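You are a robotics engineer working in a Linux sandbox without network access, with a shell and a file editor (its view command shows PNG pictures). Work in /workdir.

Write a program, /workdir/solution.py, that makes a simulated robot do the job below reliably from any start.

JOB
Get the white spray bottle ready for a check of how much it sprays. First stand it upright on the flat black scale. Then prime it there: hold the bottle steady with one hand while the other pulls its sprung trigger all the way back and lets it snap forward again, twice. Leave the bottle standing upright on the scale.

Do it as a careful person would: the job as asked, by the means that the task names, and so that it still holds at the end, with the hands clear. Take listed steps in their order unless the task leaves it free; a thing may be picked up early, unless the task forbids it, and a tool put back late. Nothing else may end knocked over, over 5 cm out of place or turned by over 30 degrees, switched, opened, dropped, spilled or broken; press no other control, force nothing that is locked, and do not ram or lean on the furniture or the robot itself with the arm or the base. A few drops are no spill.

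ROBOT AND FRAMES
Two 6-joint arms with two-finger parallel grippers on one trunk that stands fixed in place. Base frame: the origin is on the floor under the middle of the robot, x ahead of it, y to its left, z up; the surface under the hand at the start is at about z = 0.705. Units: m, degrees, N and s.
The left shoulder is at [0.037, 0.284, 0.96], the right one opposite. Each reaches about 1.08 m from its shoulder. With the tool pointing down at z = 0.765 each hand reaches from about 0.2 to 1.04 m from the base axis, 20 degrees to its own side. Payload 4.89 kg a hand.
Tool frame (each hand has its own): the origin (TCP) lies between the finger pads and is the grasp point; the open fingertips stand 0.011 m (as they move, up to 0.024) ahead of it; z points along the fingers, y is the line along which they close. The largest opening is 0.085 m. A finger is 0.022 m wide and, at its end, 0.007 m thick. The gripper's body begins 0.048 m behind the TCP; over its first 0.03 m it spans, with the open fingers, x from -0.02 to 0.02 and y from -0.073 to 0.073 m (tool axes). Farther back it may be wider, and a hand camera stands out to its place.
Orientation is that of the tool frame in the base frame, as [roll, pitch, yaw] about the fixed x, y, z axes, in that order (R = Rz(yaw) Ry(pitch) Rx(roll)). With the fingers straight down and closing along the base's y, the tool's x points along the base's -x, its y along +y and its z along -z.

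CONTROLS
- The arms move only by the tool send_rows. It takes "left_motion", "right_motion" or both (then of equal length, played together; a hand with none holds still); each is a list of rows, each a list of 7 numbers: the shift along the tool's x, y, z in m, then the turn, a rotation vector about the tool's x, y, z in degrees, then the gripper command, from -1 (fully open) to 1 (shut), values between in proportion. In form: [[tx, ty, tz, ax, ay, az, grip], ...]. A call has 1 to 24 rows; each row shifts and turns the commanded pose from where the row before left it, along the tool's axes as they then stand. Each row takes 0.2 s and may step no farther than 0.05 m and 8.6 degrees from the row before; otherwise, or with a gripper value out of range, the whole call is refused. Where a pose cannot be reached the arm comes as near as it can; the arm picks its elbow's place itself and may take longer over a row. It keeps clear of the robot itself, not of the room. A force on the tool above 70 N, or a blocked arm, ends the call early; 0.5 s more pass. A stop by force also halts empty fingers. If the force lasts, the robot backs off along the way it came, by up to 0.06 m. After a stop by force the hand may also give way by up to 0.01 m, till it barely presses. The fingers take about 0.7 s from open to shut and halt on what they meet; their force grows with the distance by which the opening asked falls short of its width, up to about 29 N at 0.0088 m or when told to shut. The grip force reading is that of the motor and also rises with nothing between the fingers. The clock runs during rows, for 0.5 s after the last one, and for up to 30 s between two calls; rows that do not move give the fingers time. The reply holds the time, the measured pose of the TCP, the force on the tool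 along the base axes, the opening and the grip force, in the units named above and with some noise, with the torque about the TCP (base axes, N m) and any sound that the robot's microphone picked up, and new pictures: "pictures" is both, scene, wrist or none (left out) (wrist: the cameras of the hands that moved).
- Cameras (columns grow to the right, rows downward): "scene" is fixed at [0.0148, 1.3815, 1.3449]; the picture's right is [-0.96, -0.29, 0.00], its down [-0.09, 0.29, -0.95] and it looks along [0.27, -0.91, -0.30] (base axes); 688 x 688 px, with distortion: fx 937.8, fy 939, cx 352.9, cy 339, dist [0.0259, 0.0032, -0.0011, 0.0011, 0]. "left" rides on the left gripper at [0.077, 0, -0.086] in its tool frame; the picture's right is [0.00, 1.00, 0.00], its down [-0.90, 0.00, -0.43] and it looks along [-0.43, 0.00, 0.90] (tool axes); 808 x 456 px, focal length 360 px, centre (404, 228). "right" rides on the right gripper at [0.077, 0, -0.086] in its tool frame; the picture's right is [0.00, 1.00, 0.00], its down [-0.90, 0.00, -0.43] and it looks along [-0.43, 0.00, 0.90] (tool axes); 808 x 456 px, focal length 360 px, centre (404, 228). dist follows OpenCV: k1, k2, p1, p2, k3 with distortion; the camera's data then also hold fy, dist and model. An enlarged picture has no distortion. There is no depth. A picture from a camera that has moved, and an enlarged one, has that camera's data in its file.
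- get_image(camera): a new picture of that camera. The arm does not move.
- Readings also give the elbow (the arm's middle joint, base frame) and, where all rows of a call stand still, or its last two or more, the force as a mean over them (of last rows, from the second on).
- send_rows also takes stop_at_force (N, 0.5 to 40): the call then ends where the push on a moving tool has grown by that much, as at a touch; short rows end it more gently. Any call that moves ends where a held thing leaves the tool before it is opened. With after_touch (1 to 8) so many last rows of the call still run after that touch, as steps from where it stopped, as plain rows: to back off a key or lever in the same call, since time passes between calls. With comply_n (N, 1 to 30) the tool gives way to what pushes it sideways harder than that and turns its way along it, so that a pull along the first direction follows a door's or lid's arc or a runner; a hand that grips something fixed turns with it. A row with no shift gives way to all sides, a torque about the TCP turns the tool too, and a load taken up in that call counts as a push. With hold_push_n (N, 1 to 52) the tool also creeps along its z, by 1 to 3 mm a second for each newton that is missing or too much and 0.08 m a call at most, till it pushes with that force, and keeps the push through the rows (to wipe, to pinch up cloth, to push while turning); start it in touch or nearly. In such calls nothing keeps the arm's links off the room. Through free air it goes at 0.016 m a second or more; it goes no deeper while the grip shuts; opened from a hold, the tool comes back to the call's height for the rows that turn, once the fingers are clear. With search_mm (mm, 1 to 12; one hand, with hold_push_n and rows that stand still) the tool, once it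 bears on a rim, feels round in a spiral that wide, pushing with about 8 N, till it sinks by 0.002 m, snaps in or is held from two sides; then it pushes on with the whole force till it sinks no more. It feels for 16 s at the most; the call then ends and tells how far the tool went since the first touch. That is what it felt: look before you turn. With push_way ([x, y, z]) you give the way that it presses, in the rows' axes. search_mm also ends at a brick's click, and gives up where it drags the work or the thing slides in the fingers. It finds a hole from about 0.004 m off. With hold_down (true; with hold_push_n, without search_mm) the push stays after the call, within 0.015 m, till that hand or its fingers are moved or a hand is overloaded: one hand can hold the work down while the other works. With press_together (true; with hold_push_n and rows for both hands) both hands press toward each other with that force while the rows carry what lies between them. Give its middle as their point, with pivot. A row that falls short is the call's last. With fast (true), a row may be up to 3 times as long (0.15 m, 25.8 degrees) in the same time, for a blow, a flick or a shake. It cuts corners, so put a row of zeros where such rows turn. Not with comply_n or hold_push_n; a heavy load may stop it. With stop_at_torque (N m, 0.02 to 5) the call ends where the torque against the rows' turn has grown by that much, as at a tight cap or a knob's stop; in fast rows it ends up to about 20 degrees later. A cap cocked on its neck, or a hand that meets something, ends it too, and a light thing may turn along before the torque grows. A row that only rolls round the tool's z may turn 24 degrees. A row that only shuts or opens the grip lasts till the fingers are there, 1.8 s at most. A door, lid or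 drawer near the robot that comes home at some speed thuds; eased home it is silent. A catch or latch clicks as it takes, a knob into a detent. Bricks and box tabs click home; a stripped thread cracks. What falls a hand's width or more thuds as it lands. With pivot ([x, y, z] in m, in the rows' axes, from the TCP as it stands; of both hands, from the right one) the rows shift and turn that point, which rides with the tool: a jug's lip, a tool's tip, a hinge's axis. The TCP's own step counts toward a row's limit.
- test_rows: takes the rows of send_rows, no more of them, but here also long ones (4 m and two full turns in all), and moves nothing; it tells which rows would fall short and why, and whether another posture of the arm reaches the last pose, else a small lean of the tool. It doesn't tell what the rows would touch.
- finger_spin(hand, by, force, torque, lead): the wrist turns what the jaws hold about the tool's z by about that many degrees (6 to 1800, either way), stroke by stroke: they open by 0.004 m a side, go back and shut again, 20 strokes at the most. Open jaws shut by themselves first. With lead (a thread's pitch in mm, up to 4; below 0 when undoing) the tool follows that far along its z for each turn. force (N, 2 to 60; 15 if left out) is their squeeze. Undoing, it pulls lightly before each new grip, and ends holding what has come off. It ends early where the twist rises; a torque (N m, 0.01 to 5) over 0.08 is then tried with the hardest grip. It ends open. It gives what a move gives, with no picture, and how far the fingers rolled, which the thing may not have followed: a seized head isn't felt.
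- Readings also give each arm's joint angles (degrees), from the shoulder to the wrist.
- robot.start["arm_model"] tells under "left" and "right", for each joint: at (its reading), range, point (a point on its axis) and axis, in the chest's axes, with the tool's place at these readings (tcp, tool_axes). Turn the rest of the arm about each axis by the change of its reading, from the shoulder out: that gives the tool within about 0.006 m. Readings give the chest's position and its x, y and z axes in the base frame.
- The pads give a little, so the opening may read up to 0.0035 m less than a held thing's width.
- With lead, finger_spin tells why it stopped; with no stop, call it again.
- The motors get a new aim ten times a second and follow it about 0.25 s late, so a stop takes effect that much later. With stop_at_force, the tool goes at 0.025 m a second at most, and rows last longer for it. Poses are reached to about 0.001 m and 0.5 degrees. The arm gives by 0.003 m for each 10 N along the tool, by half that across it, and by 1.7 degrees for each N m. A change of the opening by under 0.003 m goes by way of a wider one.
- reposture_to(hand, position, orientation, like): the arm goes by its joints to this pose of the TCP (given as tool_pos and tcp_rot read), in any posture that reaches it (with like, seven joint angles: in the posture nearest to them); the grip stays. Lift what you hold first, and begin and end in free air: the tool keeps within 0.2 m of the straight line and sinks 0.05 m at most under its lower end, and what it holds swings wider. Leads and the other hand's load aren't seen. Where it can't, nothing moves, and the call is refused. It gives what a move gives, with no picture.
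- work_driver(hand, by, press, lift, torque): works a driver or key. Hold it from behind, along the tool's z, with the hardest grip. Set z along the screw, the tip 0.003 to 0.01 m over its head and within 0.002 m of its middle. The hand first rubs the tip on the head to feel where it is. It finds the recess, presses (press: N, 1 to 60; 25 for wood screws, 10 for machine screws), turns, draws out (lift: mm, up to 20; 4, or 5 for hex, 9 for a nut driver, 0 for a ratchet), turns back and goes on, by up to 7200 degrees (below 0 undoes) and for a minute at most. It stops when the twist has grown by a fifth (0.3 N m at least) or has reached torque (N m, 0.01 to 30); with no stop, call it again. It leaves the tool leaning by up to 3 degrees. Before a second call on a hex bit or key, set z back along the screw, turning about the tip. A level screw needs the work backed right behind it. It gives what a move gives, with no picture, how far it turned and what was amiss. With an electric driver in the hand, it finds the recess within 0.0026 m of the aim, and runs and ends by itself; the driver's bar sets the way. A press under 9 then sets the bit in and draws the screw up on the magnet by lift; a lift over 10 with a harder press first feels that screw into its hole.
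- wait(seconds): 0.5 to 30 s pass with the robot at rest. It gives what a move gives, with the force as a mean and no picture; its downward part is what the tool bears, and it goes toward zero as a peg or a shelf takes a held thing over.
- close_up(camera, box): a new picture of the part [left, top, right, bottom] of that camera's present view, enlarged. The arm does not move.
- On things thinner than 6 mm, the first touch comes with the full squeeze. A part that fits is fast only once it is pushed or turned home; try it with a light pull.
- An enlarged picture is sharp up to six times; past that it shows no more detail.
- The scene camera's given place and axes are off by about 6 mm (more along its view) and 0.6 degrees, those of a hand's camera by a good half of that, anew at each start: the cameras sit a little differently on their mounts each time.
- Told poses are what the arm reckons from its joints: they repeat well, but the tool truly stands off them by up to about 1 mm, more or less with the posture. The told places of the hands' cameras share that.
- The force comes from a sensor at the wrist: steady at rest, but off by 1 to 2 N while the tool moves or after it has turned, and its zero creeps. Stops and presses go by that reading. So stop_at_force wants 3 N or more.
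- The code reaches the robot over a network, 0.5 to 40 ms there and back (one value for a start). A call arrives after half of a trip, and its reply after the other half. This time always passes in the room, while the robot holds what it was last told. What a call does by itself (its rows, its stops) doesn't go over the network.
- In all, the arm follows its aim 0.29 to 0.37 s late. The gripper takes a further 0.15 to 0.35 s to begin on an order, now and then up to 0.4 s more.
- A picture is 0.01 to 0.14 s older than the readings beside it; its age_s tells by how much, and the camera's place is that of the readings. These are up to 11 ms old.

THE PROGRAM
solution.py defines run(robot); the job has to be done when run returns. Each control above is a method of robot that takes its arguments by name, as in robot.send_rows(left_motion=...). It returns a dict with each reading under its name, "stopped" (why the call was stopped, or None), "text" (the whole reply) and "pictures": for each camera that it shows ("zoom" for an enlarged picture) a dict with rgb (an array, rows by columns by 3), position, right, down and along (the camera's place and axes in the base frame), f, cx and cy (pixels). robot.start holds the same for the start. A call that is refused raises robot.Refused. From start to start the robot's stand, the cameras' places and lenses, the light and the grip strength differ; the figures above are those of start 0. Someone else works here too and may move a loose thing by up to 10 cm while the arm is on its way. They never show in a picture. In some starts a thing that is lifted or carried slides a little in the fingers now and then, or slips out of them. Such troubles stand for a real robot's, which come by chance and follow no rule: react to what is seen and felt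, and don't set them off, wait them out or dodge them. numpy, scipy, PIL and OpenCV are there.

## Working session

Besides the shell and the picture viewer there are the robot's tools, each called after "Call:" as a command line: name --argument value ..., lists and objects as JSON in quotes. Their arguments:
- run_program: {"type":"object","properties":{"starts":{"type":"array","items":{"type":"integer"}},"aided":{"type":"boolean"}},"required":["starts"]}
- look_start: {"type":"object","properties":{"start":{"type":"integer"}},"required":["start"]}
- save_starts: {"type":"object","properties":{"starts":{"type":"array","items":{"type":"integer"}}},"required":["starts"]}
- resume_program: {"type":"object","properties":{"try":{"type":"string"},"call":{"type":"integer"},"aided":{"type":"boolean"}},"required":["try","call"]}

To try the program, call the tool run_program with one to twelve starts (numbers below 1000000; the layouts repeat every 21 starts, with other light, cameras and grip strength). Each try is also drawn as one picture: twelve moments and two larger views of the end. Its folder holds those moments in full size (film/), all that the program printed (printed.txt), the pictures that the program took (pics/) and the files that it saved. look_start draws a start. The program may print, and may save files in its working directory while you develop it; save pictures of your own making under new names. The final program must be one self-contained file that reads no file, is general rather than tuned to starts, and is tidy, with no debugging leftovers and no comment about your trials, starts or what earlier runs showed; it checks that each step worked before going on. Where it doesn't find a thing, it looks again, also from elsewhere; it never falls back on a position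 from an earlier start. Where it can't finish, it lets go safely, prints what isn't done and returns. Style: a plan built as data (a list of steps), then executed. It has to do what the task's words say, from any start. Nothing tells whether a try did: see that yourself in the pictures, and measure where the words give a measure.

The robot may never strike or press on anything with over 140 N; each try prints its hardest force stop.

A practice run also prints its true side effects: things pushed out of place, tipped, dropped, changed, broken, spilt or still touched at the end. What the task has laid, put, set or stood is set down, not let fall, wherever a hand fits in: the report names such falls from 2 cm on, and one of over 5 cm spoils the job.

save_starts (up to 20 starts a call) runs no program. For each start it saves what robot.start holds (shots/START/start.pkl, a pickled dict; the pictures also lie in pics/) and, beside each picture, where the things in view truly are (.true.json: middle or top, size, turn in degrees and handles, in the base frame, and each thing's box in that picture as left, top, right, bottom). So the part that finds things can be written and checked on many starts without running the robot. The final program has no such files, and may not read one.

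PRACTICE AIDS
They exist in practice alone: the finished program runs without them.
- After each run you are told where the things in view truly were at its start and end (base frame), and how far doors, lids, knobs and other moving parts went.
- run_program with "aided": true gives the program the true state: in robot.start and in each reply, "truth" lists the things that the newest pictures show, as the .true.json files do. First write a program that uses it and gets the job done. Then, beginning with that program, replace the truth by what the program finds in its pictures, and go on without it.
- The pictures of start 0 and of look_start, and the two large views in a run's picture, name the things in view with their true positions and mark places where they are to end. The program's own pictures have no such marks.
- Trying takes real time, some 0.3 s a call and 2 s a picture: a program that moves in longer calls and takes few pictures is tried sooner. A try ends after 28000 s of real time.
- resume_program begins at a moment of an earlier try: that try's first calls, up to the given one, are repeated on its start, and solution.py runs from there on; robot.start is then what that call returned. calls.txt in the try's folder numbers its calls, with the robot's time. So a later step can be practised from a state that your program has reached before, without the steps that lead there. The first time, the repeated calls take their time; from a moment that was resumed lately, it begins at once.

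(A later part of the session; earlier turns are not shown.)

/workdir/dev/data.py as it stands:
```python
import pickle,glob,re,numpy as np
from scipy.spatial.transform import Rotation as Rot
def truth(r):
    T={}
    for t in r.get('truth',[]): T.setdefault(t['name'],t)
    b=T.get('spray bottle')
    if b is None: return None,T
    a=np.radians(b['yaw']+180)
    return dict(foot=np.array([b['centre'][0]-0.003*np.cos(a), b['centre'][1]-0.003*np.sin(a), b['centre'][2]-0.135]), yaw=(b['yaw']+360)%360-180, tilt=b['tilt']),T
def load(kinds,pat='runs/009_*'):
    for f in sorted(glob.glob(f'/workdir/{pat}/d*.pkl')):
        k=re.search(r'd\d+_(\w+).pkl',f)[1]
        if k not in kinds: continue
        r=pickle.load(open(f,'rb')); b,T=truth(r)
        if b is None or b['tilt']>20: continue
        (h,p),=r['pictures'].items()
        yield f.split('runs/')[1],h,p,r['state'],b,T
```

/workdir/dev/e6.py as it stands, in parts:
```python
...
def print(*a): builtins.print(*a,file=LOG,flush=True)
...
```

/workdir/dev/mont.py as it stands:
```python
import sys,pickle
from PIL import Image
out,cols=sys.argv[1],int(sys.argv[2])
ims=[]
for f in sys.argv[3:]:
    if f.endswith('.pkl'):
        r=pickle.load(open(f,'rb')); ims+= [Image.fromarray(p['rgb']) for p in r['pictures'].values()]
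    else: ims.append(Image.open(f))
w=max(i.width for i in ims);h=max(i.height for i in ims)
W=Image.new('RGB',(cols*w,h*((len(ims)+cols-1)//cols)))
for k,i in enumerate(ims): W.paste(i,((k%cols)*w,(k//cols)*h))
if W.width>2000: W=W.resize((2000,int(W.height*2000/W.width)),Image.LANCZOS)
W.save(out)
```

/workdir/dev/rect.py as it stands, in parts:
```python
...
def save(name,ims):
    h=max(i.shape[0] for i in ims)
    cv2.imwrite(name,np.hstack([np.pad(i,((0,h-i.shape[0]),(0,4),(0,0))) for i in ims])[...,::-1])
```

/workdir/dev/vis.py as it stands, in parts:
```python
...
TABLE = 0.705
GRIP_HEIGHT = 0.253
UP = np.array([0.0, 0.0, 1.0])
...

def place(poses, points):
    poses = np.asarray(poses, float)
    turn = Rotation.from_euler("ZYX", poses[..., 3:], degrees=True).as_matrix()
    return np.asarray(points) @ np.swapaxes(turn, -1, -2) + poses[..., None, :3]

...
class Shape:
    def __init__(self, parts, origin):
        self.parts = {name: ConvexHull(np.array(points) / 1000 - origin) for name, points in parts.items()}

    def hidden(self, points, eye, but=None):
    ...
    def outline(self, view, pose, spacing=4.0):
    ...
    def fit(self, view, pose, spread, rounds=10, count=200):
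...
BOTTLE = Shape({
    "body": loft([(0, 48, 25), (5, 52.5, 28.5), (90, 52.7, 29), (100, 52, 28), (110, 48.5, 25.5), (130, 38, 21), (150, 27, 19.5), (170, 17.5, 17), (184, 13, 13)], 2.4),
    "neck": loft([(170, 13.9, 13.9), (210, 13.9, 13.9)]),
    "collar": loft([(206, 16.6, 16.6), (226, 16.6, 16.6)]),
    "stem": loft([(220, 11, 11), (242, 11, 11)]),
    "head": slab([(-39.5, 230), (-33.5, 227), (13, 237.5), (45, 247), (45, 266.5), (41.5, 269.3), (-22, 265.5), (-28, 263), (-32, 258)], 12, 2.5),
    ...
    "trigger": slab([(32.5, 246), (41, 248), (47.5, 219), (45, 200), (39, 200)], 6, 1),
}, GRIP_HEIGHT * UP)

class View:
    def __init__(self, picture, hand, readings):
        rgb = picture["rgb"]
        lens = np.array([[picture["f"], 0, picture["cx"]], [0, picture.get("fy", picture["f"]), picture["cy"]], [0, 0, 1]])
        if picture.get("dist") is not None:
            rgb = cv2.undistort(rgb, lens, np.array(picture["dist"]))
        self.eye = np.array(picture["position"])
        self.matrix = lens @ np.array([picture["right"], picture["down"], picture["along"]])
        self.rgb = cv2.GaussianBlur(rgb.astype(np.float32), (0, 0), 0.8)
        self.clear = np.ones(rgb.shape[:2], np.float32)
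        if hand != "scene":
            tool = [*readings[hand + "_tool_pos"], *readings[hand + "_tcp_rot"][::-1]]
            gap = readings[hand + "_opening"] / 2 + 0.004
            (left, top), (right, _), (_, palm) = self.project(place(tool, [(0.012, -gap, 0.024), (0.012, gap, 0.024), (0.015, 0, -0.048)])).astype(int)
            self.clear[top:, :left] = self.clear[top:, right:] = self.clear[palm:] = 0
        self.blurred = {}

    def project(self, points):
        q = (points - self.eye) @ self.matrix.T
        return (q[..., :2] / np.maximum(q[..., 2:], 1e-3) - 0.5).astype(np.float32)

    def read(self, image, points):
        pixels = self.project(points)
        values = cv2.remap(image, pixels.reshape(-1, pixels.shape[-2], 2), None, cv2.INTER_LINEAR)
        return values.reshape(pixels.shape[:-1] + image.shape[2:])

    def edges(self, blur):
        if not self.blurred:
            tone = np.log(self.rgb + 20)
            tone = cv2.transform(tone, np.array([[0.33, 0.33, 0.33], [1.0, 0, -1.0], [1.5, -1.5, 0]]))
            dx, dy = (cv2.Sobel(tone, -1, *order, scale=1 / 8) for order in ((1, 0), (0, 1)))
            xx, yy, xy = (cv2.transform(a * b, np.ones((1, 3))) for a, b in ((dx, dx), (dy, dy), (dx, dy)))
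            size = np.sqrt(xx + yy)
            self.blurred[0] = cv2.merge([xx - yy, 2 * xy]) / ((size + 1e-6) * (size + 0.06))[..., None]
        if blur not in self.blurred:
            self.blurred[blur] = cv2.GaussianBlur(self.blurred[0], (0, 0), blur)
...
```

View /tmp/m.png

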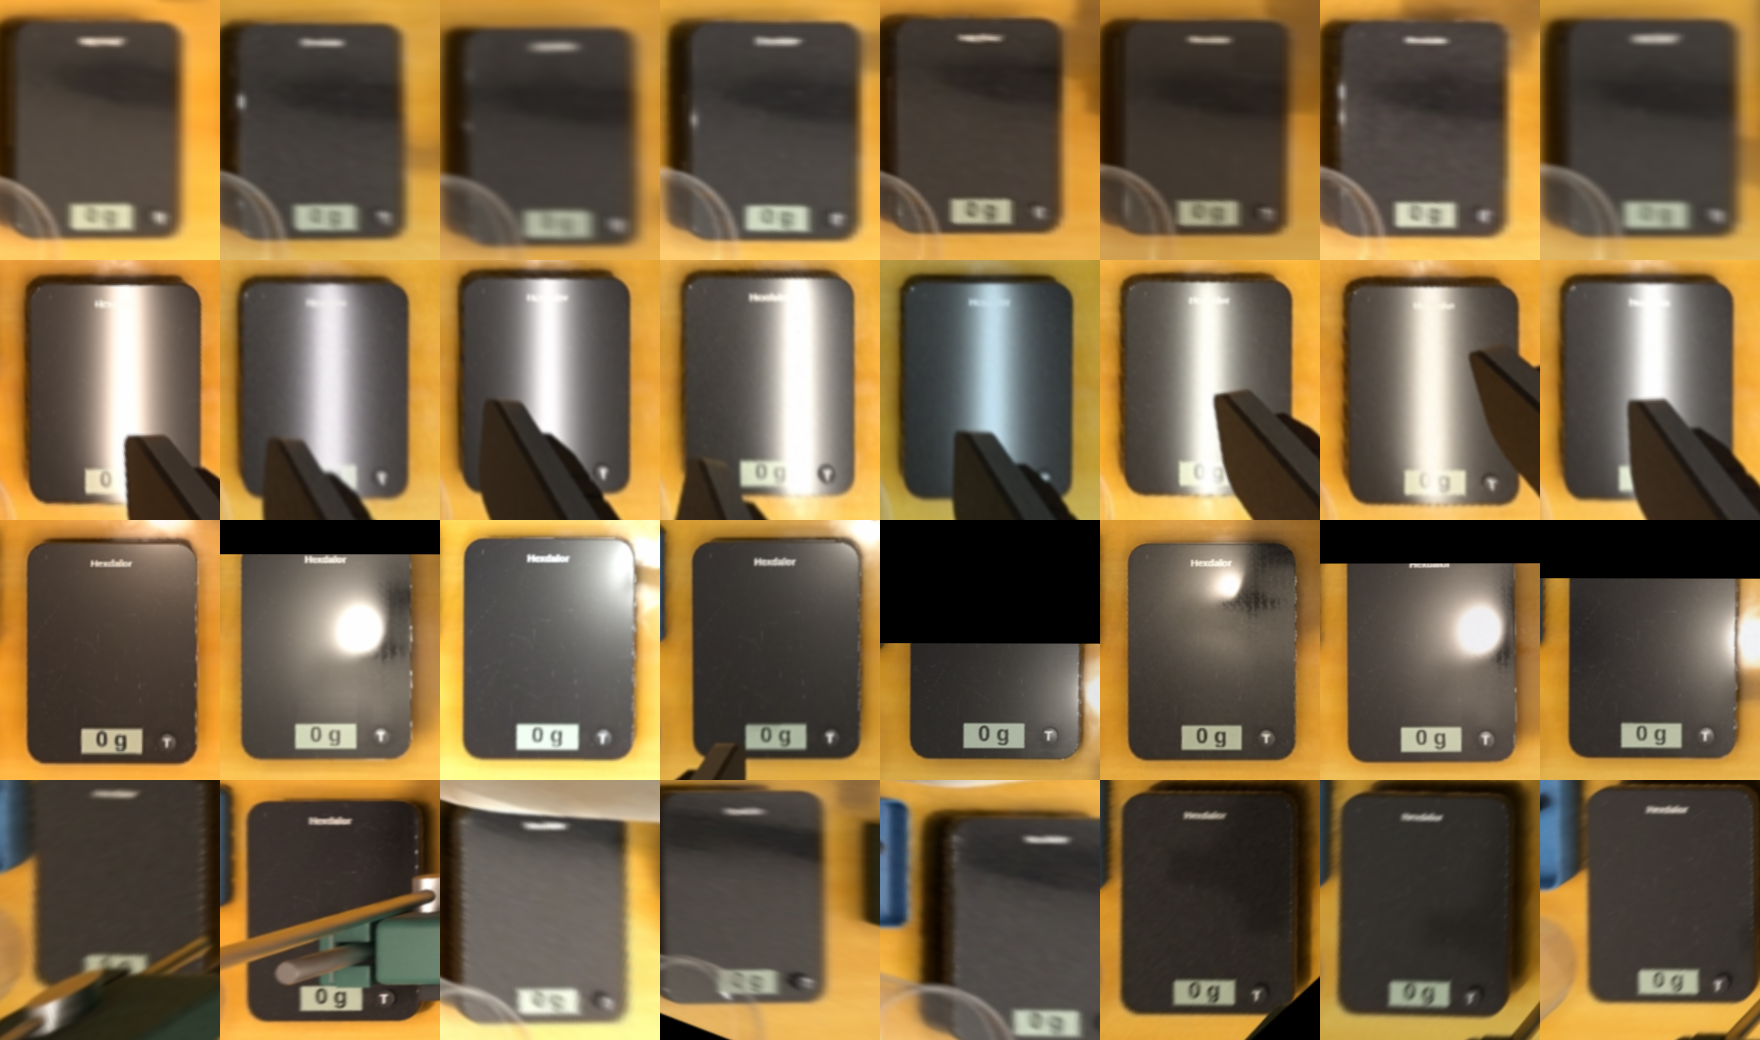

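```bash
cd /workdir; python3 - <<'E'
s=open('dev/vis.py').read()
s=s.replace('''    def __init__(self, parts, origin):
        self.parts = {name: ConvexHull(np.array(points) / 1000 - origin) for name, points in parts.items()}
''','''    def __init__(self, parts, marks, height, supports):
        self.parts = {name: ConvexHull(np.array(points) / 1000 - height * UP) for name, points in parts.items()}
        self.marks = [(colour, np.array(points) / 1000 - height * UP) for colour, points in marks]
        self.levels = np.add(supports, height)

    def likeness(self, view, pose, shifts=np.zeros((1, 3))):
        return np.mean([view.read(view.colours()[colour], place(pose, points) + shifts[:, None]).mean(1) for colour, points in self.marks], 0)

    def search(self, view):
        spots = np.stack(np.meshgrid(np.arange(0.25, 0.95, 0.008), np.arange(-0.5, 0.55, 0.008), self.levels), -1).reshape(-1, 3)
        yaws = np.arange(-180, 180, 15)
        likeness = np.array([self.likeness(view, [0, 0, 0, yaw, 0, 0], spots) for yaw in yaws])
        found = []
        for _ in range(6):
            i, k = np.unravel_index(likeness.argmax(), likeness.shape)
            likeness[np.ix_(abs(wrap(yaws - yaws[i])) < 40, np.linalg.norm(spots - spots[k], axis=1) < 0.017)] = 0
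            pose, match = self.fit(view, [*spots[k], yaws[i], 0, 0], [0.008, 0.008, 0.002, 10, 0, 0])
            found.append((pose, match, self.likeness(view, pose)[0]))
        return max(found, key=lambda f: f[1] * f[2])
''')
s=s.replace('''}, GRIP_HEIGHT * UP)''','''}, [
    ("orange", [(50, 0, 259), (54, 0, 262)]),
    ("orange", [(-8, 0, 214), (8, 0, 214), (43, 0, 220)]),
    ("pale", [(x, 0, 256) for x in (-22, -5, 12, 30)]),
    ("pale", [(0, 0, 190), (0, 0, 165), (-20, 0, 135), (20, 0, 135)]),
], GRIP_HEIGHT, [TABLE, TABLE + 0.018])

def plate(length, width, radius, heights):
    angle = np.linspace(0, np.pi / 2, 5)
    return [(i * (length / 2 - radius * (1 - np.cos(a))), k * (width / 2 - radius * (1 - np.sin(a))), z) for i in (-1, 1) for k in (-1, 1) for a in angle for z in heights]

SCALE = Shape({"case": plate(220, 170, 20, (4, 18))}, [
    ("dark", [(x, y, 18) for x in (-75, -25, 25, 60) for y in (-70, -25, 25, 70)]),
    ("dark", [(x, y, 18) for x in (-95, 95) for y in (-68, -42, 42, 68)]),
    ("pale", [(86, y, 18) for y in (-22, -15, 15, 22)]),
    ("table", [(x, y, 9) for x in (-128, 128) for y in (-50, 0, 50)] + [(x, y, 9) for x in (-70, 0, 70) for y in (-108, 108)]),
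], 0.018, [TABLE])''')
s=s.replace('''def place(''','''def wrap(angle):
    return (angle + 180) % 360 - 180

def ramp(value, zero, one):
    return np.clip((value - zero) / (one - zero), 0, 1)

def place(''')
s=s.replace('''        self.blurred = {}
''','''        self.blurred = {}
        self.classes = {}

    def colours(self):
        if not self.classes:
            red, green, blue = cv2.split(self.rgb)
            warmth = (red - blue) / (red + 8)
            hue = (green - blue) / np.maximum(red - blue, 8)
            wood = ((warmth > 0.55) & (hue > 0.25))[::4, ::4]
            if wood.any():
                red, warmth, hue = (image / np.median(image[::4, ::4][wood]) for image in (red, warmth, hue))
            warm = ramp(warmth, 0.65, 0.85)
            grey = (1 - warm) * ramp(warmth, -0.9, -0.5)
            classes = {"table": warm * ramp(hue, 0.72, 0.82),
                       "orange": warm * ramp(hue, 0.85, 0.72) * ramp(hue, 0.22, 0.35),
                       "pale": grey * ramp(red, 0.25, 0.5),
                       "dark": grey * ramp(red, 0.75, 0.55)}
            self.classes = {name: image * self.clear for name, image in classes.items()}
        return self.classes
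''')
open('dev/vis.py','w').write(s)
E
cat >> dev/data.py <<'E'
def shots(cams,ns=range(40)):
    import json
    for n in ns:
        s=pickle.load(open(f'/workdir/shots/{n}/start.pkl','rb'))
        T=[]
        for g in glob.glob(f'/workdir/shots/{n}/pics/*.true.json'):
            t=json.load(open(g)); T+=t if isinstance(t,list) else t['things']
        b,T=truth({'truth':T})
        for c in cams: yield f'shot{n}_{c}',c,s['pictures'][c],s,b,T
E
cat > dev/t4.py <<'E'
import sys,time,itertools; sys.path.insert(0,'/workdir/dev')
from vis import *; import data
np.set_printoptions(suppress=True,linewidth=200)
for kind in sys.argv[1].split(','):
  src=data.shots([kind],range(20)) if kind in('scene','left','right') else data.load([kind])
  G={'b':[],'s':[]};B={'b':[],'s':[]}
  for f,h,p,st,b,T in src:
    v=View(p,h,st)
    for n,S,true in(('b',BOTTLE,np.array([*(b['foot']+GRIP_HEIGHT*UP),b['yaw']])),('s',SCALE,np.array([*T.get('kitchen scale pan',{'top':[0,0,0]})['top'],0])+[.018,0,0,0])):
        t=time.process_time(); pose,m,l=S.search(v); t=time.process_time()-t
        e=pose[:4]-true; e[3]=wrap(e[3]); e[:3]*=1000
        (G if np.linalg.norm(e[:3])<40 and abs(e[3])<20 else B)[n].append(([*e,m,l,t],f))
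  for n in 'bs':
    A=np.array([g[0] for g in G[n]])
    if len(A): print(kind,n,len(A),'maxerr',abs(A[:,:4]).max(0).round(),'match',np.percentile(A[:,4],[0,10,50]).round(2),'like',np.percentile(A[:,5],[0,10,50]).round(2),'t',A[:,6].mean().round(2))
    print('   bad',len(B[n]))
    for e,f in sorted(B[n],key=lambda g:-g[0][4]*g[0][5])[:4]: print('     ',f,np.round(e[:4]),np.round(e[4:6],2))
E
python3 dev/t4.py watch,high,hover > /tmp/a.txt & python3 dev/t4.py scene,left,right > /tmp/b.txt; wait; cat /tmp/a.txt /tmp/b.txt
```

```text
watch b 30 maxerr [ 8. 30. 10. 13.] match [0.41 0.47 0.58] like [0.75 0.94 1.  ] t 1.16
   bad 0
watch s 30 maxerr [ 7. 11. 10.  1.] match [0.54 0.57 0.72] like [0.88 0.93 0.95] t 1.0
   bad 0
high b 30 maxerr [6. 4. 9. 1.] match [0.43 0.46 0.5 ] like [0.5  0.57 0.66] t 1.15
   bad 0
high s 20 maxerr [16. 14. 23.  1.] match [0.6  0.63 0.67] like [0.66 0.69 0.82] t 1.1
   bad 10
      009_start15/d01_high.pkl [ 13.   8. -17. 180.] [0.75 0.7 ]
      009_start7/d01_high.pkl [ 13.   8. -16. 179.] [0.74 0.69]
      009_start16/d15_high.pkl [   4.    2.  -13. -180.] [0.69 0.74]
      009_start0/d01_high.pkl [ 13.  11. -11. 179.] [0.75 0.67]
hover b 30 maxerr [6. 4. 8. 1.] match [0.42 0.45 0.5 ] like [0.5  0.59 0.62] t 1.43
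   bad 0
hover s 17 maxerr [12.  3. 15.  1.] match [0.48 0.57 0.64] like [0.26 0.54 0.84] t 1.35
   bad 13
      009_start15/d16_hover.pkl [  2.  -1.  -3. 180.] [0.72 0.79]
      009_start16/d25_hover.pkl [   4.   -1.  -11. -180.] [0.64 0.83]
      009_start11/d02_hover.pkl [   6.    3.  -12. -180.] [0.74 0.61]
      009_start14/d02_hover.pkl [  -3.    1.   -4. -179.] [0.73 0.61]
scene b 20 maxerr [25. 14. 18. 10.] match [0.51 0.53 0.55] like [1. 1. 1.] t 1.22
   bad 0
scene s 16 maxerr [22. 35. 15.  2.] match [0.3  0.53 0.67] like [0.78 0.82 0.87] t 1.06
   bad 4
      shot17_scene [ 37. -37. -19.   1.] [0.72 0.91]
      shot12_scene [ 19. -46. -14.   3.] [0.63 0.85]
      shot15_scene [  -5.   14.   -4. -179.] [0.62 0.82]
      shot9_scene [   4.   13.   -3. -180.] [0.63 0.79]
   bad 20
      shot6_left [ 198.  298.   -6. -180.] [0.31 0.49]
      shot16_left [ 162.  309.   -1. -180.] [0.26 0.47]
      shot9_left [ 159.  287.    9. -180.] [0.3  0.39]
      shot8_left [ 164.  301.   -7. -179.] [0.24 0.47]
left s 12 maxerr [ 6.  4. 17.  1.] match [0.71 0.72 0.73] like [0.6  0.67 0.84] t 0.99
   bad 8
      shot5_left [   2.    1.   -6. -180.] [0.74 0.97]
      shot10_left [   2.    1.   -5. -180.] [0.73 0.97]
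      shot9_left [ -0.  -1.  -2. 180.] [0.73 0.94]
      shot8_left [   2.   -2.   -7. -180.] [0.76 0.88]
right b 2 maxerr [5. 3. 7. 1.] match [0.57 0.57 0.57] like [0.57 0.59 0.65] t 1.42
   bad 18
      shot19_right [ 139. -253.  -11.  180.] [0.43 0.44]
      shot18_right [ 116. -189.    8.   90.] [0.33 0.5 ]
      shot11_right [ 197. -230.   11.  -90.] [0.31 0.5 ]
      shot10_right [ 122. -174.   -5.  -91.] [0.3 0.5]
right s 9 maxerr [5. 8. 8. 1.] match [0.6  0.65 0.69] like [0.63 0.66 0.71] t 1.15
   bad 11
      shot0_right [ -3.  -1.   3. 180.] [0.76 0.5 ]
      shot19_right [ -79. -409.   -9.   88.] [0.71 0.5 ]
      shot14_right [  7.  -1.  -1. 178.] [0.74 0.47]
      shot4_right [ -79. -414.  -20.  -88.] [0.67 0.49]
```

```bash
cd /workdir; cat dev/e5.py; cut -c1-200 runs/008_start9/printed.txt | tail -40; tail -9 runs/009_start13/log.txt | cut -c1-330
```

```text
import builtins
LOG=open('log.txt','w')
def print(*a): builtins.print(*a,file=LOG,flush=True)
def proj(c,p):
    d=np.array(p)-c['position']; z=d@c['along']
    return np.array([c['cx']+c['f']*(d@c['right'])/z, c['cy']+c['f']*(d@c['down'])/z]), c['f']/z
def run(robot):
    g = Rig(robot)
    b = thing(robot.start, 'spray bottle')
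    B = np.array([b['centre'][0]-0.003, b['centre'][1], 0.705])
    sc=robot.start['pictures']['scene']
    def zoom(cam,c,p,half,name):
        uv,s=proj(c,p); h=half*s
        r=robot.close_up(camera=cam,box=[int(uv[0]-h),int(uv[1]-h),int(uv[0]+h),int(uv[1]+h)])
        pickle.dump(r,open(name+'.pkl','wb'))
    zoom('scene',sc,B+[0.008,0,0.225],0.062,'side_head'); zoom('scene',sc,B+[0,0,0.135],0.15,'side_all')
    g.move('right', [0.56,-0.42,1.0], frame(55, 40))
    g.move('left', B+[0.04,0,0.42], frame(0, 90))
    c=g.snap('left','top')['pictures']['left']
    zoom('left',c,B+[0.008,0,0.26],0.055,'top_z')
    g.move('left', B+[0,0,0.33], frame(0, 90))
    g.move('left', B+[0,0,0.253], frame(0, 90), step=0.02)
    g.set_grip('left', 1.0)
    zoom('scene',sc,B+[0.008,0,0.245],0.062,'side_grip')
    g.move('left', B+[0,0,0.263], step=0.005)
    g.move('left', B+[0,0,0.263], frame(-86,90))
    g.move('left', B+[0,0,0.253], step=0.005)
    zoom('scene',sc,B+[0,0,0.265],0.08,'rear_grip')
    g.set_grip('left', -1.0)
    zoom('scene',sc,B+[0,0,0.265],0.08,'rear_open')
    g.move('left', B+[0,0,0.36])
    zoom('scene',sc,B+[0,0,0.225],0.062,'rear_head'); zoom('scene',sc,B+[0,0,0.135],0.15,'rear_all')
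148.7 right [0.5505, 0.0224, 0.9741] [-180.0, 64.7, -125.1] F [-2.1, 1.0, -0.7] T [-0.01, -0.25, -0.29] op 0.0 20.1 [18.5, 27.3, 0.0, 124.7, 211.7, 57.6, -17.5] None []
149.9 right [0.5969, 0.0879, 0.9343] [-178.7, 78.2, -123.9] F [-2.5, 0.4, 0.2] T [-0.05, -0.13, -0.28] op 0.0 19.9 [22.9, 47.5, 0.0, 109.4, 233.0, 58.9, -7.5] None []
151.8 right [0.6306, 0.1371, 0.9339] [179.0, 77.9, -125.5] F [-2.6, 0.8, -0.2] T [-0.03, -0.16, -0.33] op 0.0 20.5 [26.0, 51.1, 0.0, 98.8, 226.2, 61.3, -6.5] None []
154.7 right [0.6079, 0.1535, 0.9318] [178.5, 78.0, -126.9] F [8.0, -4.4, -1.6] T [0.02, 0.07, 0.06] op 0.0 20.1 [28.9, 51.0, 0.0, 100.0, 227.6, 64.9, -5.4] stopped in row 12 (right hand): the force on the tool changed by as much as was asked; the commanded pose now lies on the row's line, as far along as the tool got ['heard: cl
155.9 right [0.6079, 0.1533, 0.9319] [-180.0, 78.1, -125.4] F [8.3, -4.5, -4.1] T [-0.02, 0.05, 0.03] op 0.0 20.1 [29.0, 51.0, 0.0, 100.0, 227.8, 65.0, -5.7] None []
155.9 left [0.5669, 0.1885, 0.976] [-180.0, -0.9, 144.7] F [-7.0, 4.5, 1.7] T [0.11, 0.17, -0.09] op 0.024 24.8 [10.8, 11.6, 0.0, 102.0, 112.7, 90.4, -24.5] None []
{'name': 'spray bottle trigger', 'centre': [0.595, 0.168, 0.948], 'handles': [[0.6, 0.165, 0.942]], 'moves': 'turns', 'axis': [0.58, 0.81, 0.0], 'pivot': [0.595, 0.169, 0.971], 'now': 9.0, 'shut_open': [0.0, 20.0]}
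156.7 right [0.6538, 0.1214, 0.9343] [-179.8, 78.2, -124.9] F [0.4, -0.2, -0.3] T [0.05, -0.01, 0.06] op 0.0 20.4 [23.7, 51.8, 0.0, 97.4, 225.5, 59.5, -7.1] None []
    bottle [0.571, 0.186, 0.858] 145.0 0 [0.723, 0.993] pan [0.577, 0.185, 0.723]
```

```bash
cd /workdir; R=runs/009_start13; python3 dev/mont.py /tmp/m.png 2 $R/d52_front.pkl $R/d53_trig.pkl $R/d54_trig.pkl $R/d55_trig.pkl
```

```text
(no output)
```

View /tmp/m.png

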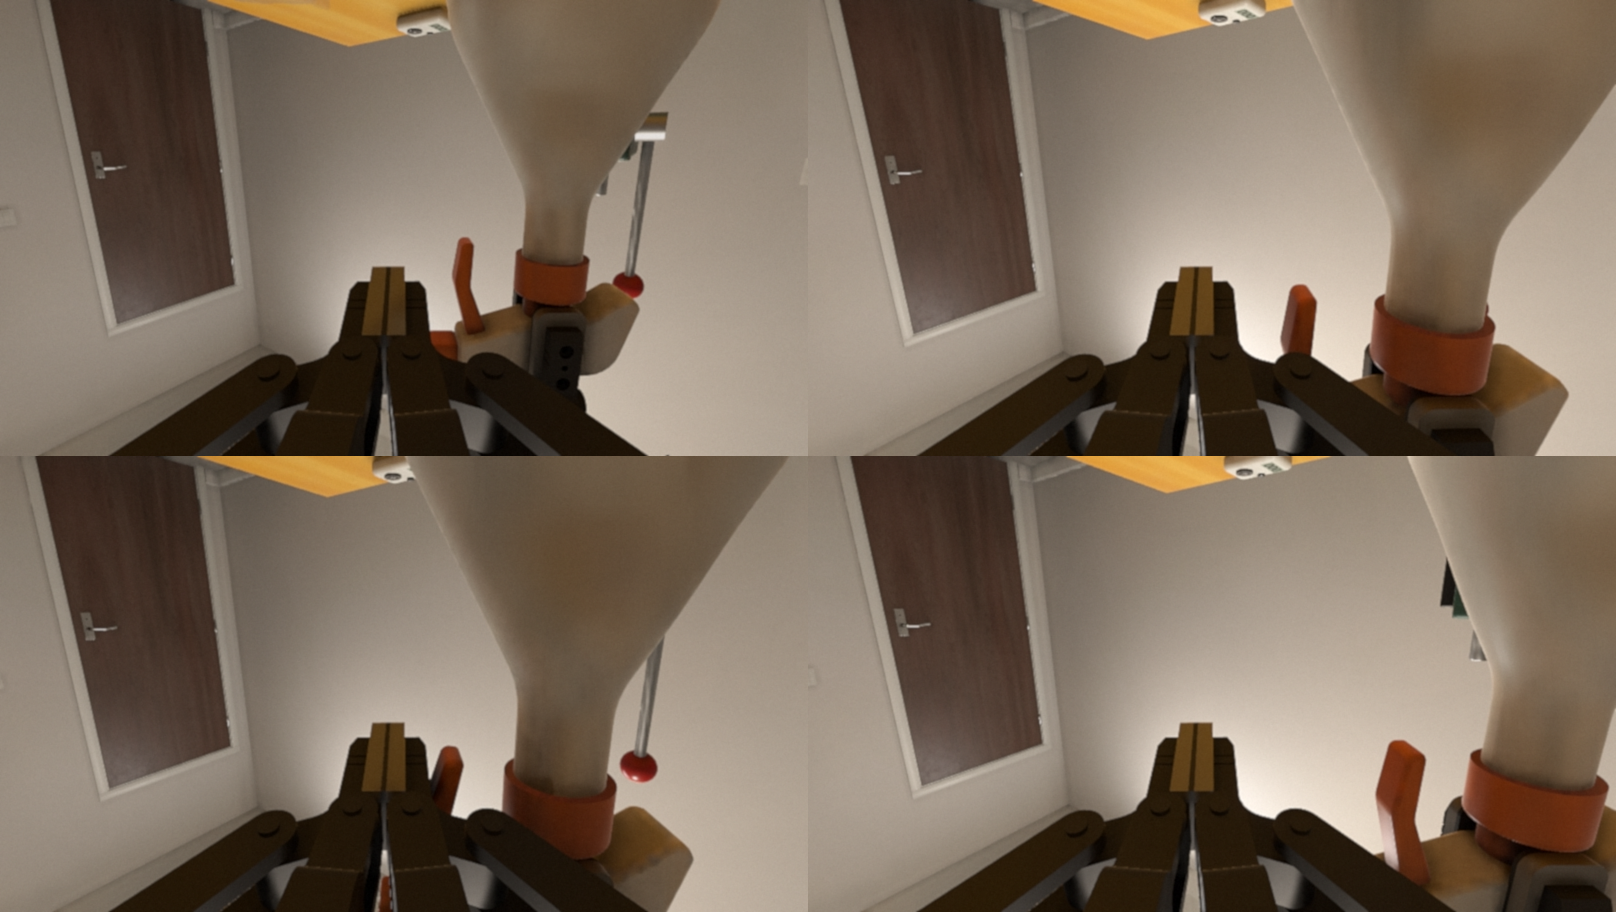

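```bash
cd /workdir; cat dev/e2.py | head -50; grep -v '^ *$' runs/004_start9/printed.txt | cut -c1-170 | sed -n 8,62p
```

```text
def run(robot):
    g = Rig(robot)
    g.send('left', [[0,0,0.002,0,0,0,1]]+[[0,0,0,0,0,0,1]]*3)
    g.send('right', [[0,0.008,0,0,0,0,1]]+[[0,0,0,0,0,0,1]]*2)
    for i in range(18):
        r=g.send('right', [[0,0.002,0,0,0,0,1]]+[[0,0,0,0,0,0,1]]*2)
        g.show('left')
        g.snap('right',f'p{i}')
        if np.linalg.norm(r['right_contact_force'])>30: break
    g.snap('scene','s')
    g.send('right', [[0,-0.05,0,0,0,0,1]])
    g.show('left')
    g.snap('right',f'q')
40.1 left [0.6274, 0.1348, 0.981] [-179.7, 0.1, 145.0] F [0.2, 1.7, -2.6] T [-0.05, 0.17, 0.05] op 0.0239 31.4 [14.4, 20.9, 0.0, 89.0, 109.9, 89.7, -20.7] None []
    p1 {'name': 'spray bottle', 'centre': [0.629, 0.134, 0.858], 'yaw': 145.0, 'tilt': 0}
    p1 {'name': 'spray bottle trigger', 'centre': [0.659, 0.113, 0.948], 'pivot': [0.656, 0.115, 0.971], 'now': -0.0}
41.4 right [0.675, 0.1012, 0.9346] [-178.8, 80.3, -124.0] F [3.4, -5.9, 0.4] T [-0.05, 0.13, 0.26] op 0.0 25.6 [21.0, 53.3, 0.0, 95.7, 227.4, 56.8, -6.7] None []
41.4 left [0.6262, 0.1349, 0.9812] [-179.7, 0.0, 145.0] F [-1.7, 3.9, -0.1] T [0.0, 0.17, 0.05] op 0.0239 31.6 [14.4, 20.8, 0.0, 89.1, 109.9, 89.7, -20.6] None []
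    p2 {'name': 'spray bottle', 'centre': [0.628, 0.135, 0.858], 'yaw': 145.0, 'tilt': 0}
    p2 {'name': 'spray bottle trigger', 'centre': [0.658, 0.113, 0.948], 'pivot': [0.655, 0.115, 0.971], 'now': -0.0}
42.6 right [0.6741, 0.1019, 0.9343] [-178.9, 80.2, -124.1] F [3.3, -7.3, -0.5] T [-0.01, 0.09, 0.17] op 0.0 25.8 [21.1, 53.3, 0.0, 95.8, 227.4, 56.9, -6.7] None []
42.6 left [0.626, 0.1351, 0.9812] [-179.7, 0.1, 145.0] F [-2.6, 4.7, 0.2] T [-0.01, 0.12, 0.07] op 0.0239 31.4 [14.4, 20.8, 0.0, 89.2, 110.0, 89.7, -20.6] None []
    p3 {'name': 'spray bottle', 'centre': [0.628, 0.135, 0.858], 'yaw': 145.0, 'tilt': 0}
    p3 {'name': 'spray bottle trigger', 'centre': [0.657, 0.114, 0.948], 'pivot': [0.654, 0.116, 0.971], 'now': 1.6}
43.9 right [0.6727, 0.1027, 0.9339] [-179.0, 80.2, -124.2] F [5.1, -7.0, -1.0] T [0.01, 0.09, 0.22] op 0.0 25.3 [21.2, 53.3, 0.0, 96.0, 227.5, 57.0, -6.6] None []
43.9 left [0.6257, 0.135, 0.9812] [-179.8, 0.0, 144.9] F [-3.4, 4.6, 0.1] T [0.03, 0.14, 0.02] op 0.0239 31.8 [14.4, 20.8, 0.0, 89.2, 110.0, 89.8, -20.7] None []
    p4 {'name': 'spray bottle', 'centre': [0.628, 0.135, 0.858], 'yaw': 145.0, 'tilt': 0}
    p4 {'name': 'spray bottle trigger', 'centre': [0.656, 0.114, 0.948], 'pivot': [0.654, 0.116, 0.971], 'now': 4.4}
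45.2 right [0.6713, 0.104, 0.9332] [-179.0, 80.1, -124.3] F [5.7, -7.9, -2.3] T [0.01, 0.08, 0.21] op 0.0 25.8 [21.4, 53.3, 0.0, 96.1, 227.6, 57.2, -6.6] None []
45.2 left [0.6255, 0.1356, 0.9812] [-179.7, 0.0, 144.9] F [-4.5, 5.6, 0.6] T [0.0, 0.16, 0.02] op 0.0239 31.7 [14.4, 20.7, 0.0, 89.3, 109.9, 89.7, -20.7] None []
    p5 {'name': 'spray bottle', 'centre': [0.627, 0.135, 0.858], 'yaw': 145.0, 'tilt': 0}
    p5 {'name': 'spray bottle trigger', 'centre': [0.655, 0.115, 0.948], 'pivot': [0.654, 0.116, 0.971], 'now': 7.2}
46.4 right [0.6697, 0.1048, 0.9329] [-179.1, 80.1, -124.3] F [6.3, -7.9, -2.0] T [-0.03, 0.11, 0.19] op 0.0 25.9 [21.5, 53.3, 0.0, 96.2, 227.7, 57.3, -6.6] None []
46.4 left [0.6254, 0.1356, 0.9812] [-179.7, 0.0, 144.9] F [-5.1, 6.1, 0.7] T [-0.03, 0.14, 0.03] op 0.0239 31.6 [14.4, 20.7, 0.0, 89.3, 109.9, 89.7, -20.7] None []
    p6 {'name': 'spray bottle', 'centre': [0.627, 0.135, 0.858], 'yaw': 145.0, 'tilt': 0}
    p6 {'name': 'spray bottle trigger', 'centre': [0.654, 0.116, 0.948], 'pivot': [0.654, 0.116, 0.971], 'now': 9.9}
47.7 right [0.6686, 0.1058, 0.9327] [-179.1, 80.1, -124.4] F [6.5, -9.1, -2.6] T [0.01, 0.07, 0.22] op 0.0 25.8 [21.7, 53.3, 0.0, 96.2, 227.8, 57.5, -6.5] None ['heard: c
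47.7 left [0.6253, 0.1359, 0.9811] [-179.7, 0.0, 145.0] F [-5.5, 6.6, 0.4] T [-0.03, 0.15, 0.04] op 0.0239 31.9 [14.4, 20.7, 0.0, 89.3, 109.9, 89.7, -20.7] None ['heard: 
    p7 {'name': 'spray bottle', 'centre': [0.627, 0.135, 0.858], 'yaw': 145.0, 'tilt': 0}
    p7 {'name': 'spray bottle trigger', 'centre': [0.653, 0.117, 0.948], 'pivot': [0.654, 0.116, 0.971], 'now': 12.6}
48.9 right [0.667, 0.1069, 0.9325] [-179.1, 80.1, -124.4] F [7.3, -9.7, -3.9] T [0.02, 0.07, 0.26] op 0.0 25.5 [21.8, 53.2, 0.0, 96.4, 227.9, 57.7, -6.5] None []
48.9 left [0.625, 0.136, 0.9812] [-179.7, -0.1, 144.9] F [-7.4, 7.1, 1.3] T [0.0, 0.08, -0.01] op 0.0239 31.9 [14.4, 20.7, 0.0, 89.3, 109.8, 89.8, -20.7] None []
    p8 {'name': 'spray bottle', 'centre': [0.627, 0.135, 0.858], 'yaw': 145.0, 'tilt': 0}
    p8 {'name': 'spray bottle trigger', 'centre': [0.652, 0.118, 0.948], 'pivot': [0.653, 0.116, 0.971], 'now': 15.5}
50.2 right [0.6654, 0.1076, 0.9323] [-179.2, 80.1, -124.5] F [9.1, -9.2, -4.6] T [0.03, 0.08, 0.32] op 0.0 25.9 [22.0, 53.2, 0.0, 96.6, 228.0, 57.9, -6.5] None []
50.2 left [0.6248, 0.1358, 0.9813] [-179.8, -0.1, 144.8] F [-8.1, 6.5, 1.3] T [0.12, 0.07, -0.04] op 0.0239 31.6 [14.4, 20.7, 0.0, 89.3, 109.8, 89.8, -20.8] None []
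    p9 {'name': 'spray bottle', 'centre': [0.627, 0.135, 0.858], 'yaw': 145.0, 'tilt': 0}
    p9 {'name': 'spray bottle trigger', 'centre': [0.65, 0.118, 0.948], 'pivot': [0.653, 0.116, 0.971], 'now': 18.5}
51.4 right [0.6647, 0.1087, 0.9322] [-179.3, 80.1, -124.6] F [9.3, -10.7, -4.2] T [0.04, 0.08, 0.3] op 0.0 25.2 [22.1, 53.2, 0.0, 96.6, 228.0, 58.0, -6.4] None []
51.4 left [0.6247, 0.1361, 0.9813] [-179.7, -0.1, 144.9] F [-8.6, 7.7, 1.1] T [0.04, 0.12, -0.02] op 0.0239 31.7 [14.3, 20.7, 0.0, 89.3, 109.8, 89.7, -20.8] None []
    p10 {'name': 'spray bottle', 'centre': [0.626, 0.136, 0.858], 'yaw': 145.0, 'tilt': 0}
    p10 {'name': 'spray bottle trigger', 'centre': [0.65, 0.119, 0.948], 'pivot': [0.653, 0.117, 0.971], 'now': 20.0}
52.7 right [0.664, 0.109, 0.9321] [179.9, 80.0, -125.2] F [11.6, -11.8, -4.3] T [0.07, 0.05, 0.21] op 0.0 25.7 [22.1, 53.2, 0.0, 96.6, 227.9, 57.7, -6.3] None []
52.7 left [0.6241, 0.1367, 0.9812] [-179.7, -0.3, 144.9] F [-10.7, 9.6, 2.4] T [0.06, 0.2, -0.03] op 0.0239 31.8 [14.4, 20.6, 0.0, 89.3, 109.6, 89.8, -20.8] None []
    p11 {'name': 'spray bottle', 'centre': [0.626, 0.136, 0.858], 'yaw': 145.0, 'tilt': 0}
    p11 {'name': 'spray bottle trigger', 'centre': [0.649, 0.119, 0.948], 'pivot': [0.652, 0.117, 0.971], 'now': 20.0}
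53.9 right [0.6633, 0.1094, 0.9321] [179.7, 80.0, -125.5] F [15.1, -13.1, -3.7] T [0.05, 0.14, 0.32] op 0.0 26.2 [22.2, 53.1, 0.0, 96.7, 228.0, 57.9, -6.3] None []
53.9 left [0.6235, 0.1371, 0.9812] [-179.7, -0.5, 144.7] F [-13.7, 10.3, 2.3] T [0.12, 0.24, -0.09] op 0.0239 31.9 [14.4, 20.6, 0.0, 89.3, 109.4, 89.9, -20.9] None []
    p12 {'name': 'spray bottle', 'centre': [0.625, 0.137, 0.858], 'yaw': 145.0, 'tilt': 0}
    p12 {'name': 'spray bottle trigger', 'centre': [0.648, 0.12, 0.948], 'pivot': [0.652, 0.117, 0.971], 'now': 20.0}
55.2 right [0.6624, 0.1096, 0.9322] [179.5, 80.0, -125.7] F [16.5, -13.8, -4.4] T [0.08, 0.11, 0.27] op 0.0 25.7 [22.2, 53.0, 0.0, 96.8, 228.0, 58.0, -6.3] None []
55.2 left [0.623, 0.1373, 0.9813] [-179.7, -0.6, 144.7] F [-15.5, 11.6, 2.6] T [0.13, 0.26, -0.1] op 0.0239 31.4 [14.4, 20.6, 0.0, 89.3, 109.2, 89.9, -20.9] None []
    p13 {'name': 'spray bottle', 'centre': [0.624, 0.137, 0.858], 'yaw': 145.0, 'tilt': 1}
    p13 {'name': 'spray bottle trigger', 'centre': [0.648, 0.12, 0.948], 'pivot': [0.651, 0.117, 0.971], 'now': 20.0}
56.4 right [0.6617, 0.1101, 0.9323] [179.4, 80.0, -125.9] F [19.1, -15.4, -4.0] T [0.06, 0.14, 0.24] op 0.0 26.3 [22.4, 53.0, 0.0, 96.9, 228.0, 58.2, -6.2] None []
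56.4 left [0.6224, 0.1377, 0.9817] [-179.7, -0.8, 144.7] F [-17.9, 13.4, 3.2] T [0.22, 0.35, -0.13] op 0.0239 32.1 [14.4, 20.6, 0.0, 89.2, 108.9, 90.1, -21.0] None []
    p14 {'name': 'spray bottle', 'centre': [0.623, 0.138, 0.858], 'yaw': 145.0, 'tilt': 1}
    p14 {'name': 'spray bottle trigger', 'centre': [0.647, 0.12, 0.948], 'pivot': [0.65, 0.118, 0.971], 'now': 20.0}
```

```bash
cd /workdir; cat > dev/t5.py <<'E'
import sys,time,pickle,glob; sys.path.insert(0,'/workdir/dev')
from vis import *; import data
from PIL import Image
np.set_printoptions(suppress=True,linewidth=200)
rng=np.random.default_rng(0)
fs=[f'/workdir/runs/004_start9/p{i}.pkl' for i in (1,4,6,8,9,10,12,14)]+['/workdir/runs/004_start9/q.pkl']+sorted(glob.glob('/workdir/runs/009_start1*/d*trig.pkl'))
ims=[]
for f in fs:
    r=pickle.load(open(f,'rb')); b,T=data.truth(r); p=r['pictures']['right']
    v=View(p,'scene',None)
    true=np.array([*(b['foot']+GRIP_HEIGHT*UP),b['yaw'],0,0])
    pose,q=BOTTLE.fit(v,true+np.array([.003,.003,.001,0,0,0])*rng.normal(size=6),[.004,.004,.004,0,0,0])
    pivot=place(pose,[[0.035,0,0.248-GRIP_HEIGHT]])[0]
    ang=np.arange(-12,34,0.5)
    tips=place([[*pivot,pose[3],a,0] for a in ang],[(0.0075,0,-0.045),(0.0077,0,-0.043)])
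    w=v.read(v.colours()['orange'],tips).mean(1)
    print(f[14:],T['spray bottle trigger']['now'],round((w@ang)/(w.sum()+1e-6),1),'width',round(w.sum()/2,1),round(q,2),((pose-true)[:3]*1000).round(1))
    im=p['rgb'].copy(); im[...,2]=np.maximum(im[...,2],v.colours()['orange']*255)
    pts,_=BOTTLE.outline(v,pose)
    for u in np.vstack([v.project(place(pose,pts)),v.project(tips[::8,0])]): cv2.circle(im,tuple(int(round(a)) for a in u),1,(0,255,0),-1)
    ims.append(im[100:,300:750])
Image.fromarray(np.vstack([np.hstack([ims[i] for i in r]) for r in((0,3,5,7),(10,13,16,19))])).save('/tmp/m.png')
E
python3 dev/t5.py
```

```text
004_start9/p1.pkl -0.0 3.9 width 11.4 0.29 [-2.9 -0.9 -1.7]
004_start9/p4.pkl 4.4 8.6 width 14.8 0.29 [-4.   4.8  0.9]
004_start9/p6.pkl 9.9 9.3 width 17.8 0.24 [-3.6 13.2  4.1]
004_start9/p8.pkl 15.5 17.1 width 12.8 0.21 [-3.1  0.7 -1.6]
004_start9/p9.pkl 18.5 19.1 width 13.8 0.24 [-3.4 -3.3 -0.5]
004_start9/p10.pkl 20.0 20.4 width 14.3 0.26 [-2.6 -3.4 -0.1]
004_start9/p12.pkl 20.0 20.4 width 14.5 0.26 [-3.3 -3.4 -0. ]
004_start9/p14.pkl 20.0 20.3 width 14.6 0.26 [-2.3 -3.3  0.3]
004_start9/q.pkl -0.0 6.0 width 16.6 0.35 [-3.3 -0.8 -0.9]
009_start11/d42_trig.pkl -0.0 5.1 width 12.2 0.34 [ 2.9  0.6 -1.2]
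009_start11/d43_trig.pkl 10.0 11.7 width 13.8 0.23 [ 4.6 11.4  2.8]
009_start11/d44_trig.pkl -0.0 7.5 width 22.4 0.4 [ 3.   2.6 -0.5]
009_start13/d53_trig.pkl -0.0 4.6 width 11.5 0.33 [ 4.8 -0.1  1.4]
009_start13/d54_trig.pkl 9.1 10.5 width 10.2 0.27 [6.  3.3 4. ]
009_start13/d55_trig.pkl -0.0 7.2 width 21.2 0.4 [4.  0.5 1.8]
009_start14/d37_trig.pkl -0.0 5.4 width 14.1 0.37 [0.5 4.  6.9]
009_start14/d38_trig.pkl 10.7 13.3 width 11.5 0.25 [1.  3.6 7.1]
009_start14/d39_trig.pkl -0.0 7.5 width 22.9 0.39 [-0.1  4.5  7.5]
009_start15/d29_trig.pkl -0.0 5.2 width 14.7 0.33 [ 0.3  4.5 -1.3]
009_start15/d30_trig.pkl 9.1 11.1 width 10.9 0.22 [ 0.8  4.9 -2.8]
009_start15/d31_trig.pkl -0.0 7.8 width 23.1 0.38 [ 0.5  5.  -0.8]
009_start16/d29_trig.pkl -0.0 5.1 width 14.1 0.36 [4.1 7.8 3.9]
009_start16/d30_trig.pkl 10.3 12.9 width 11.2 0.27 [4.3 7.4 3.4]
009_start16/d31_trig.pkl -0.0 7.5 width 22.6 0.42 [4.7 8.8 4.9]
009_start17/d66_trig.pkl -0.0 6.0 width 14.9 0.31 [-2.   4.1 -1.1]
009_start17/d67_trig.pkl 10.6 12.5 width 12.1 0.21 [-0.3  3.9 -2.7]
009_start17/d68_trig.pkl -0.0 7.9 width 23.8 0.38 [-2.5  5.8 -0.4]
```

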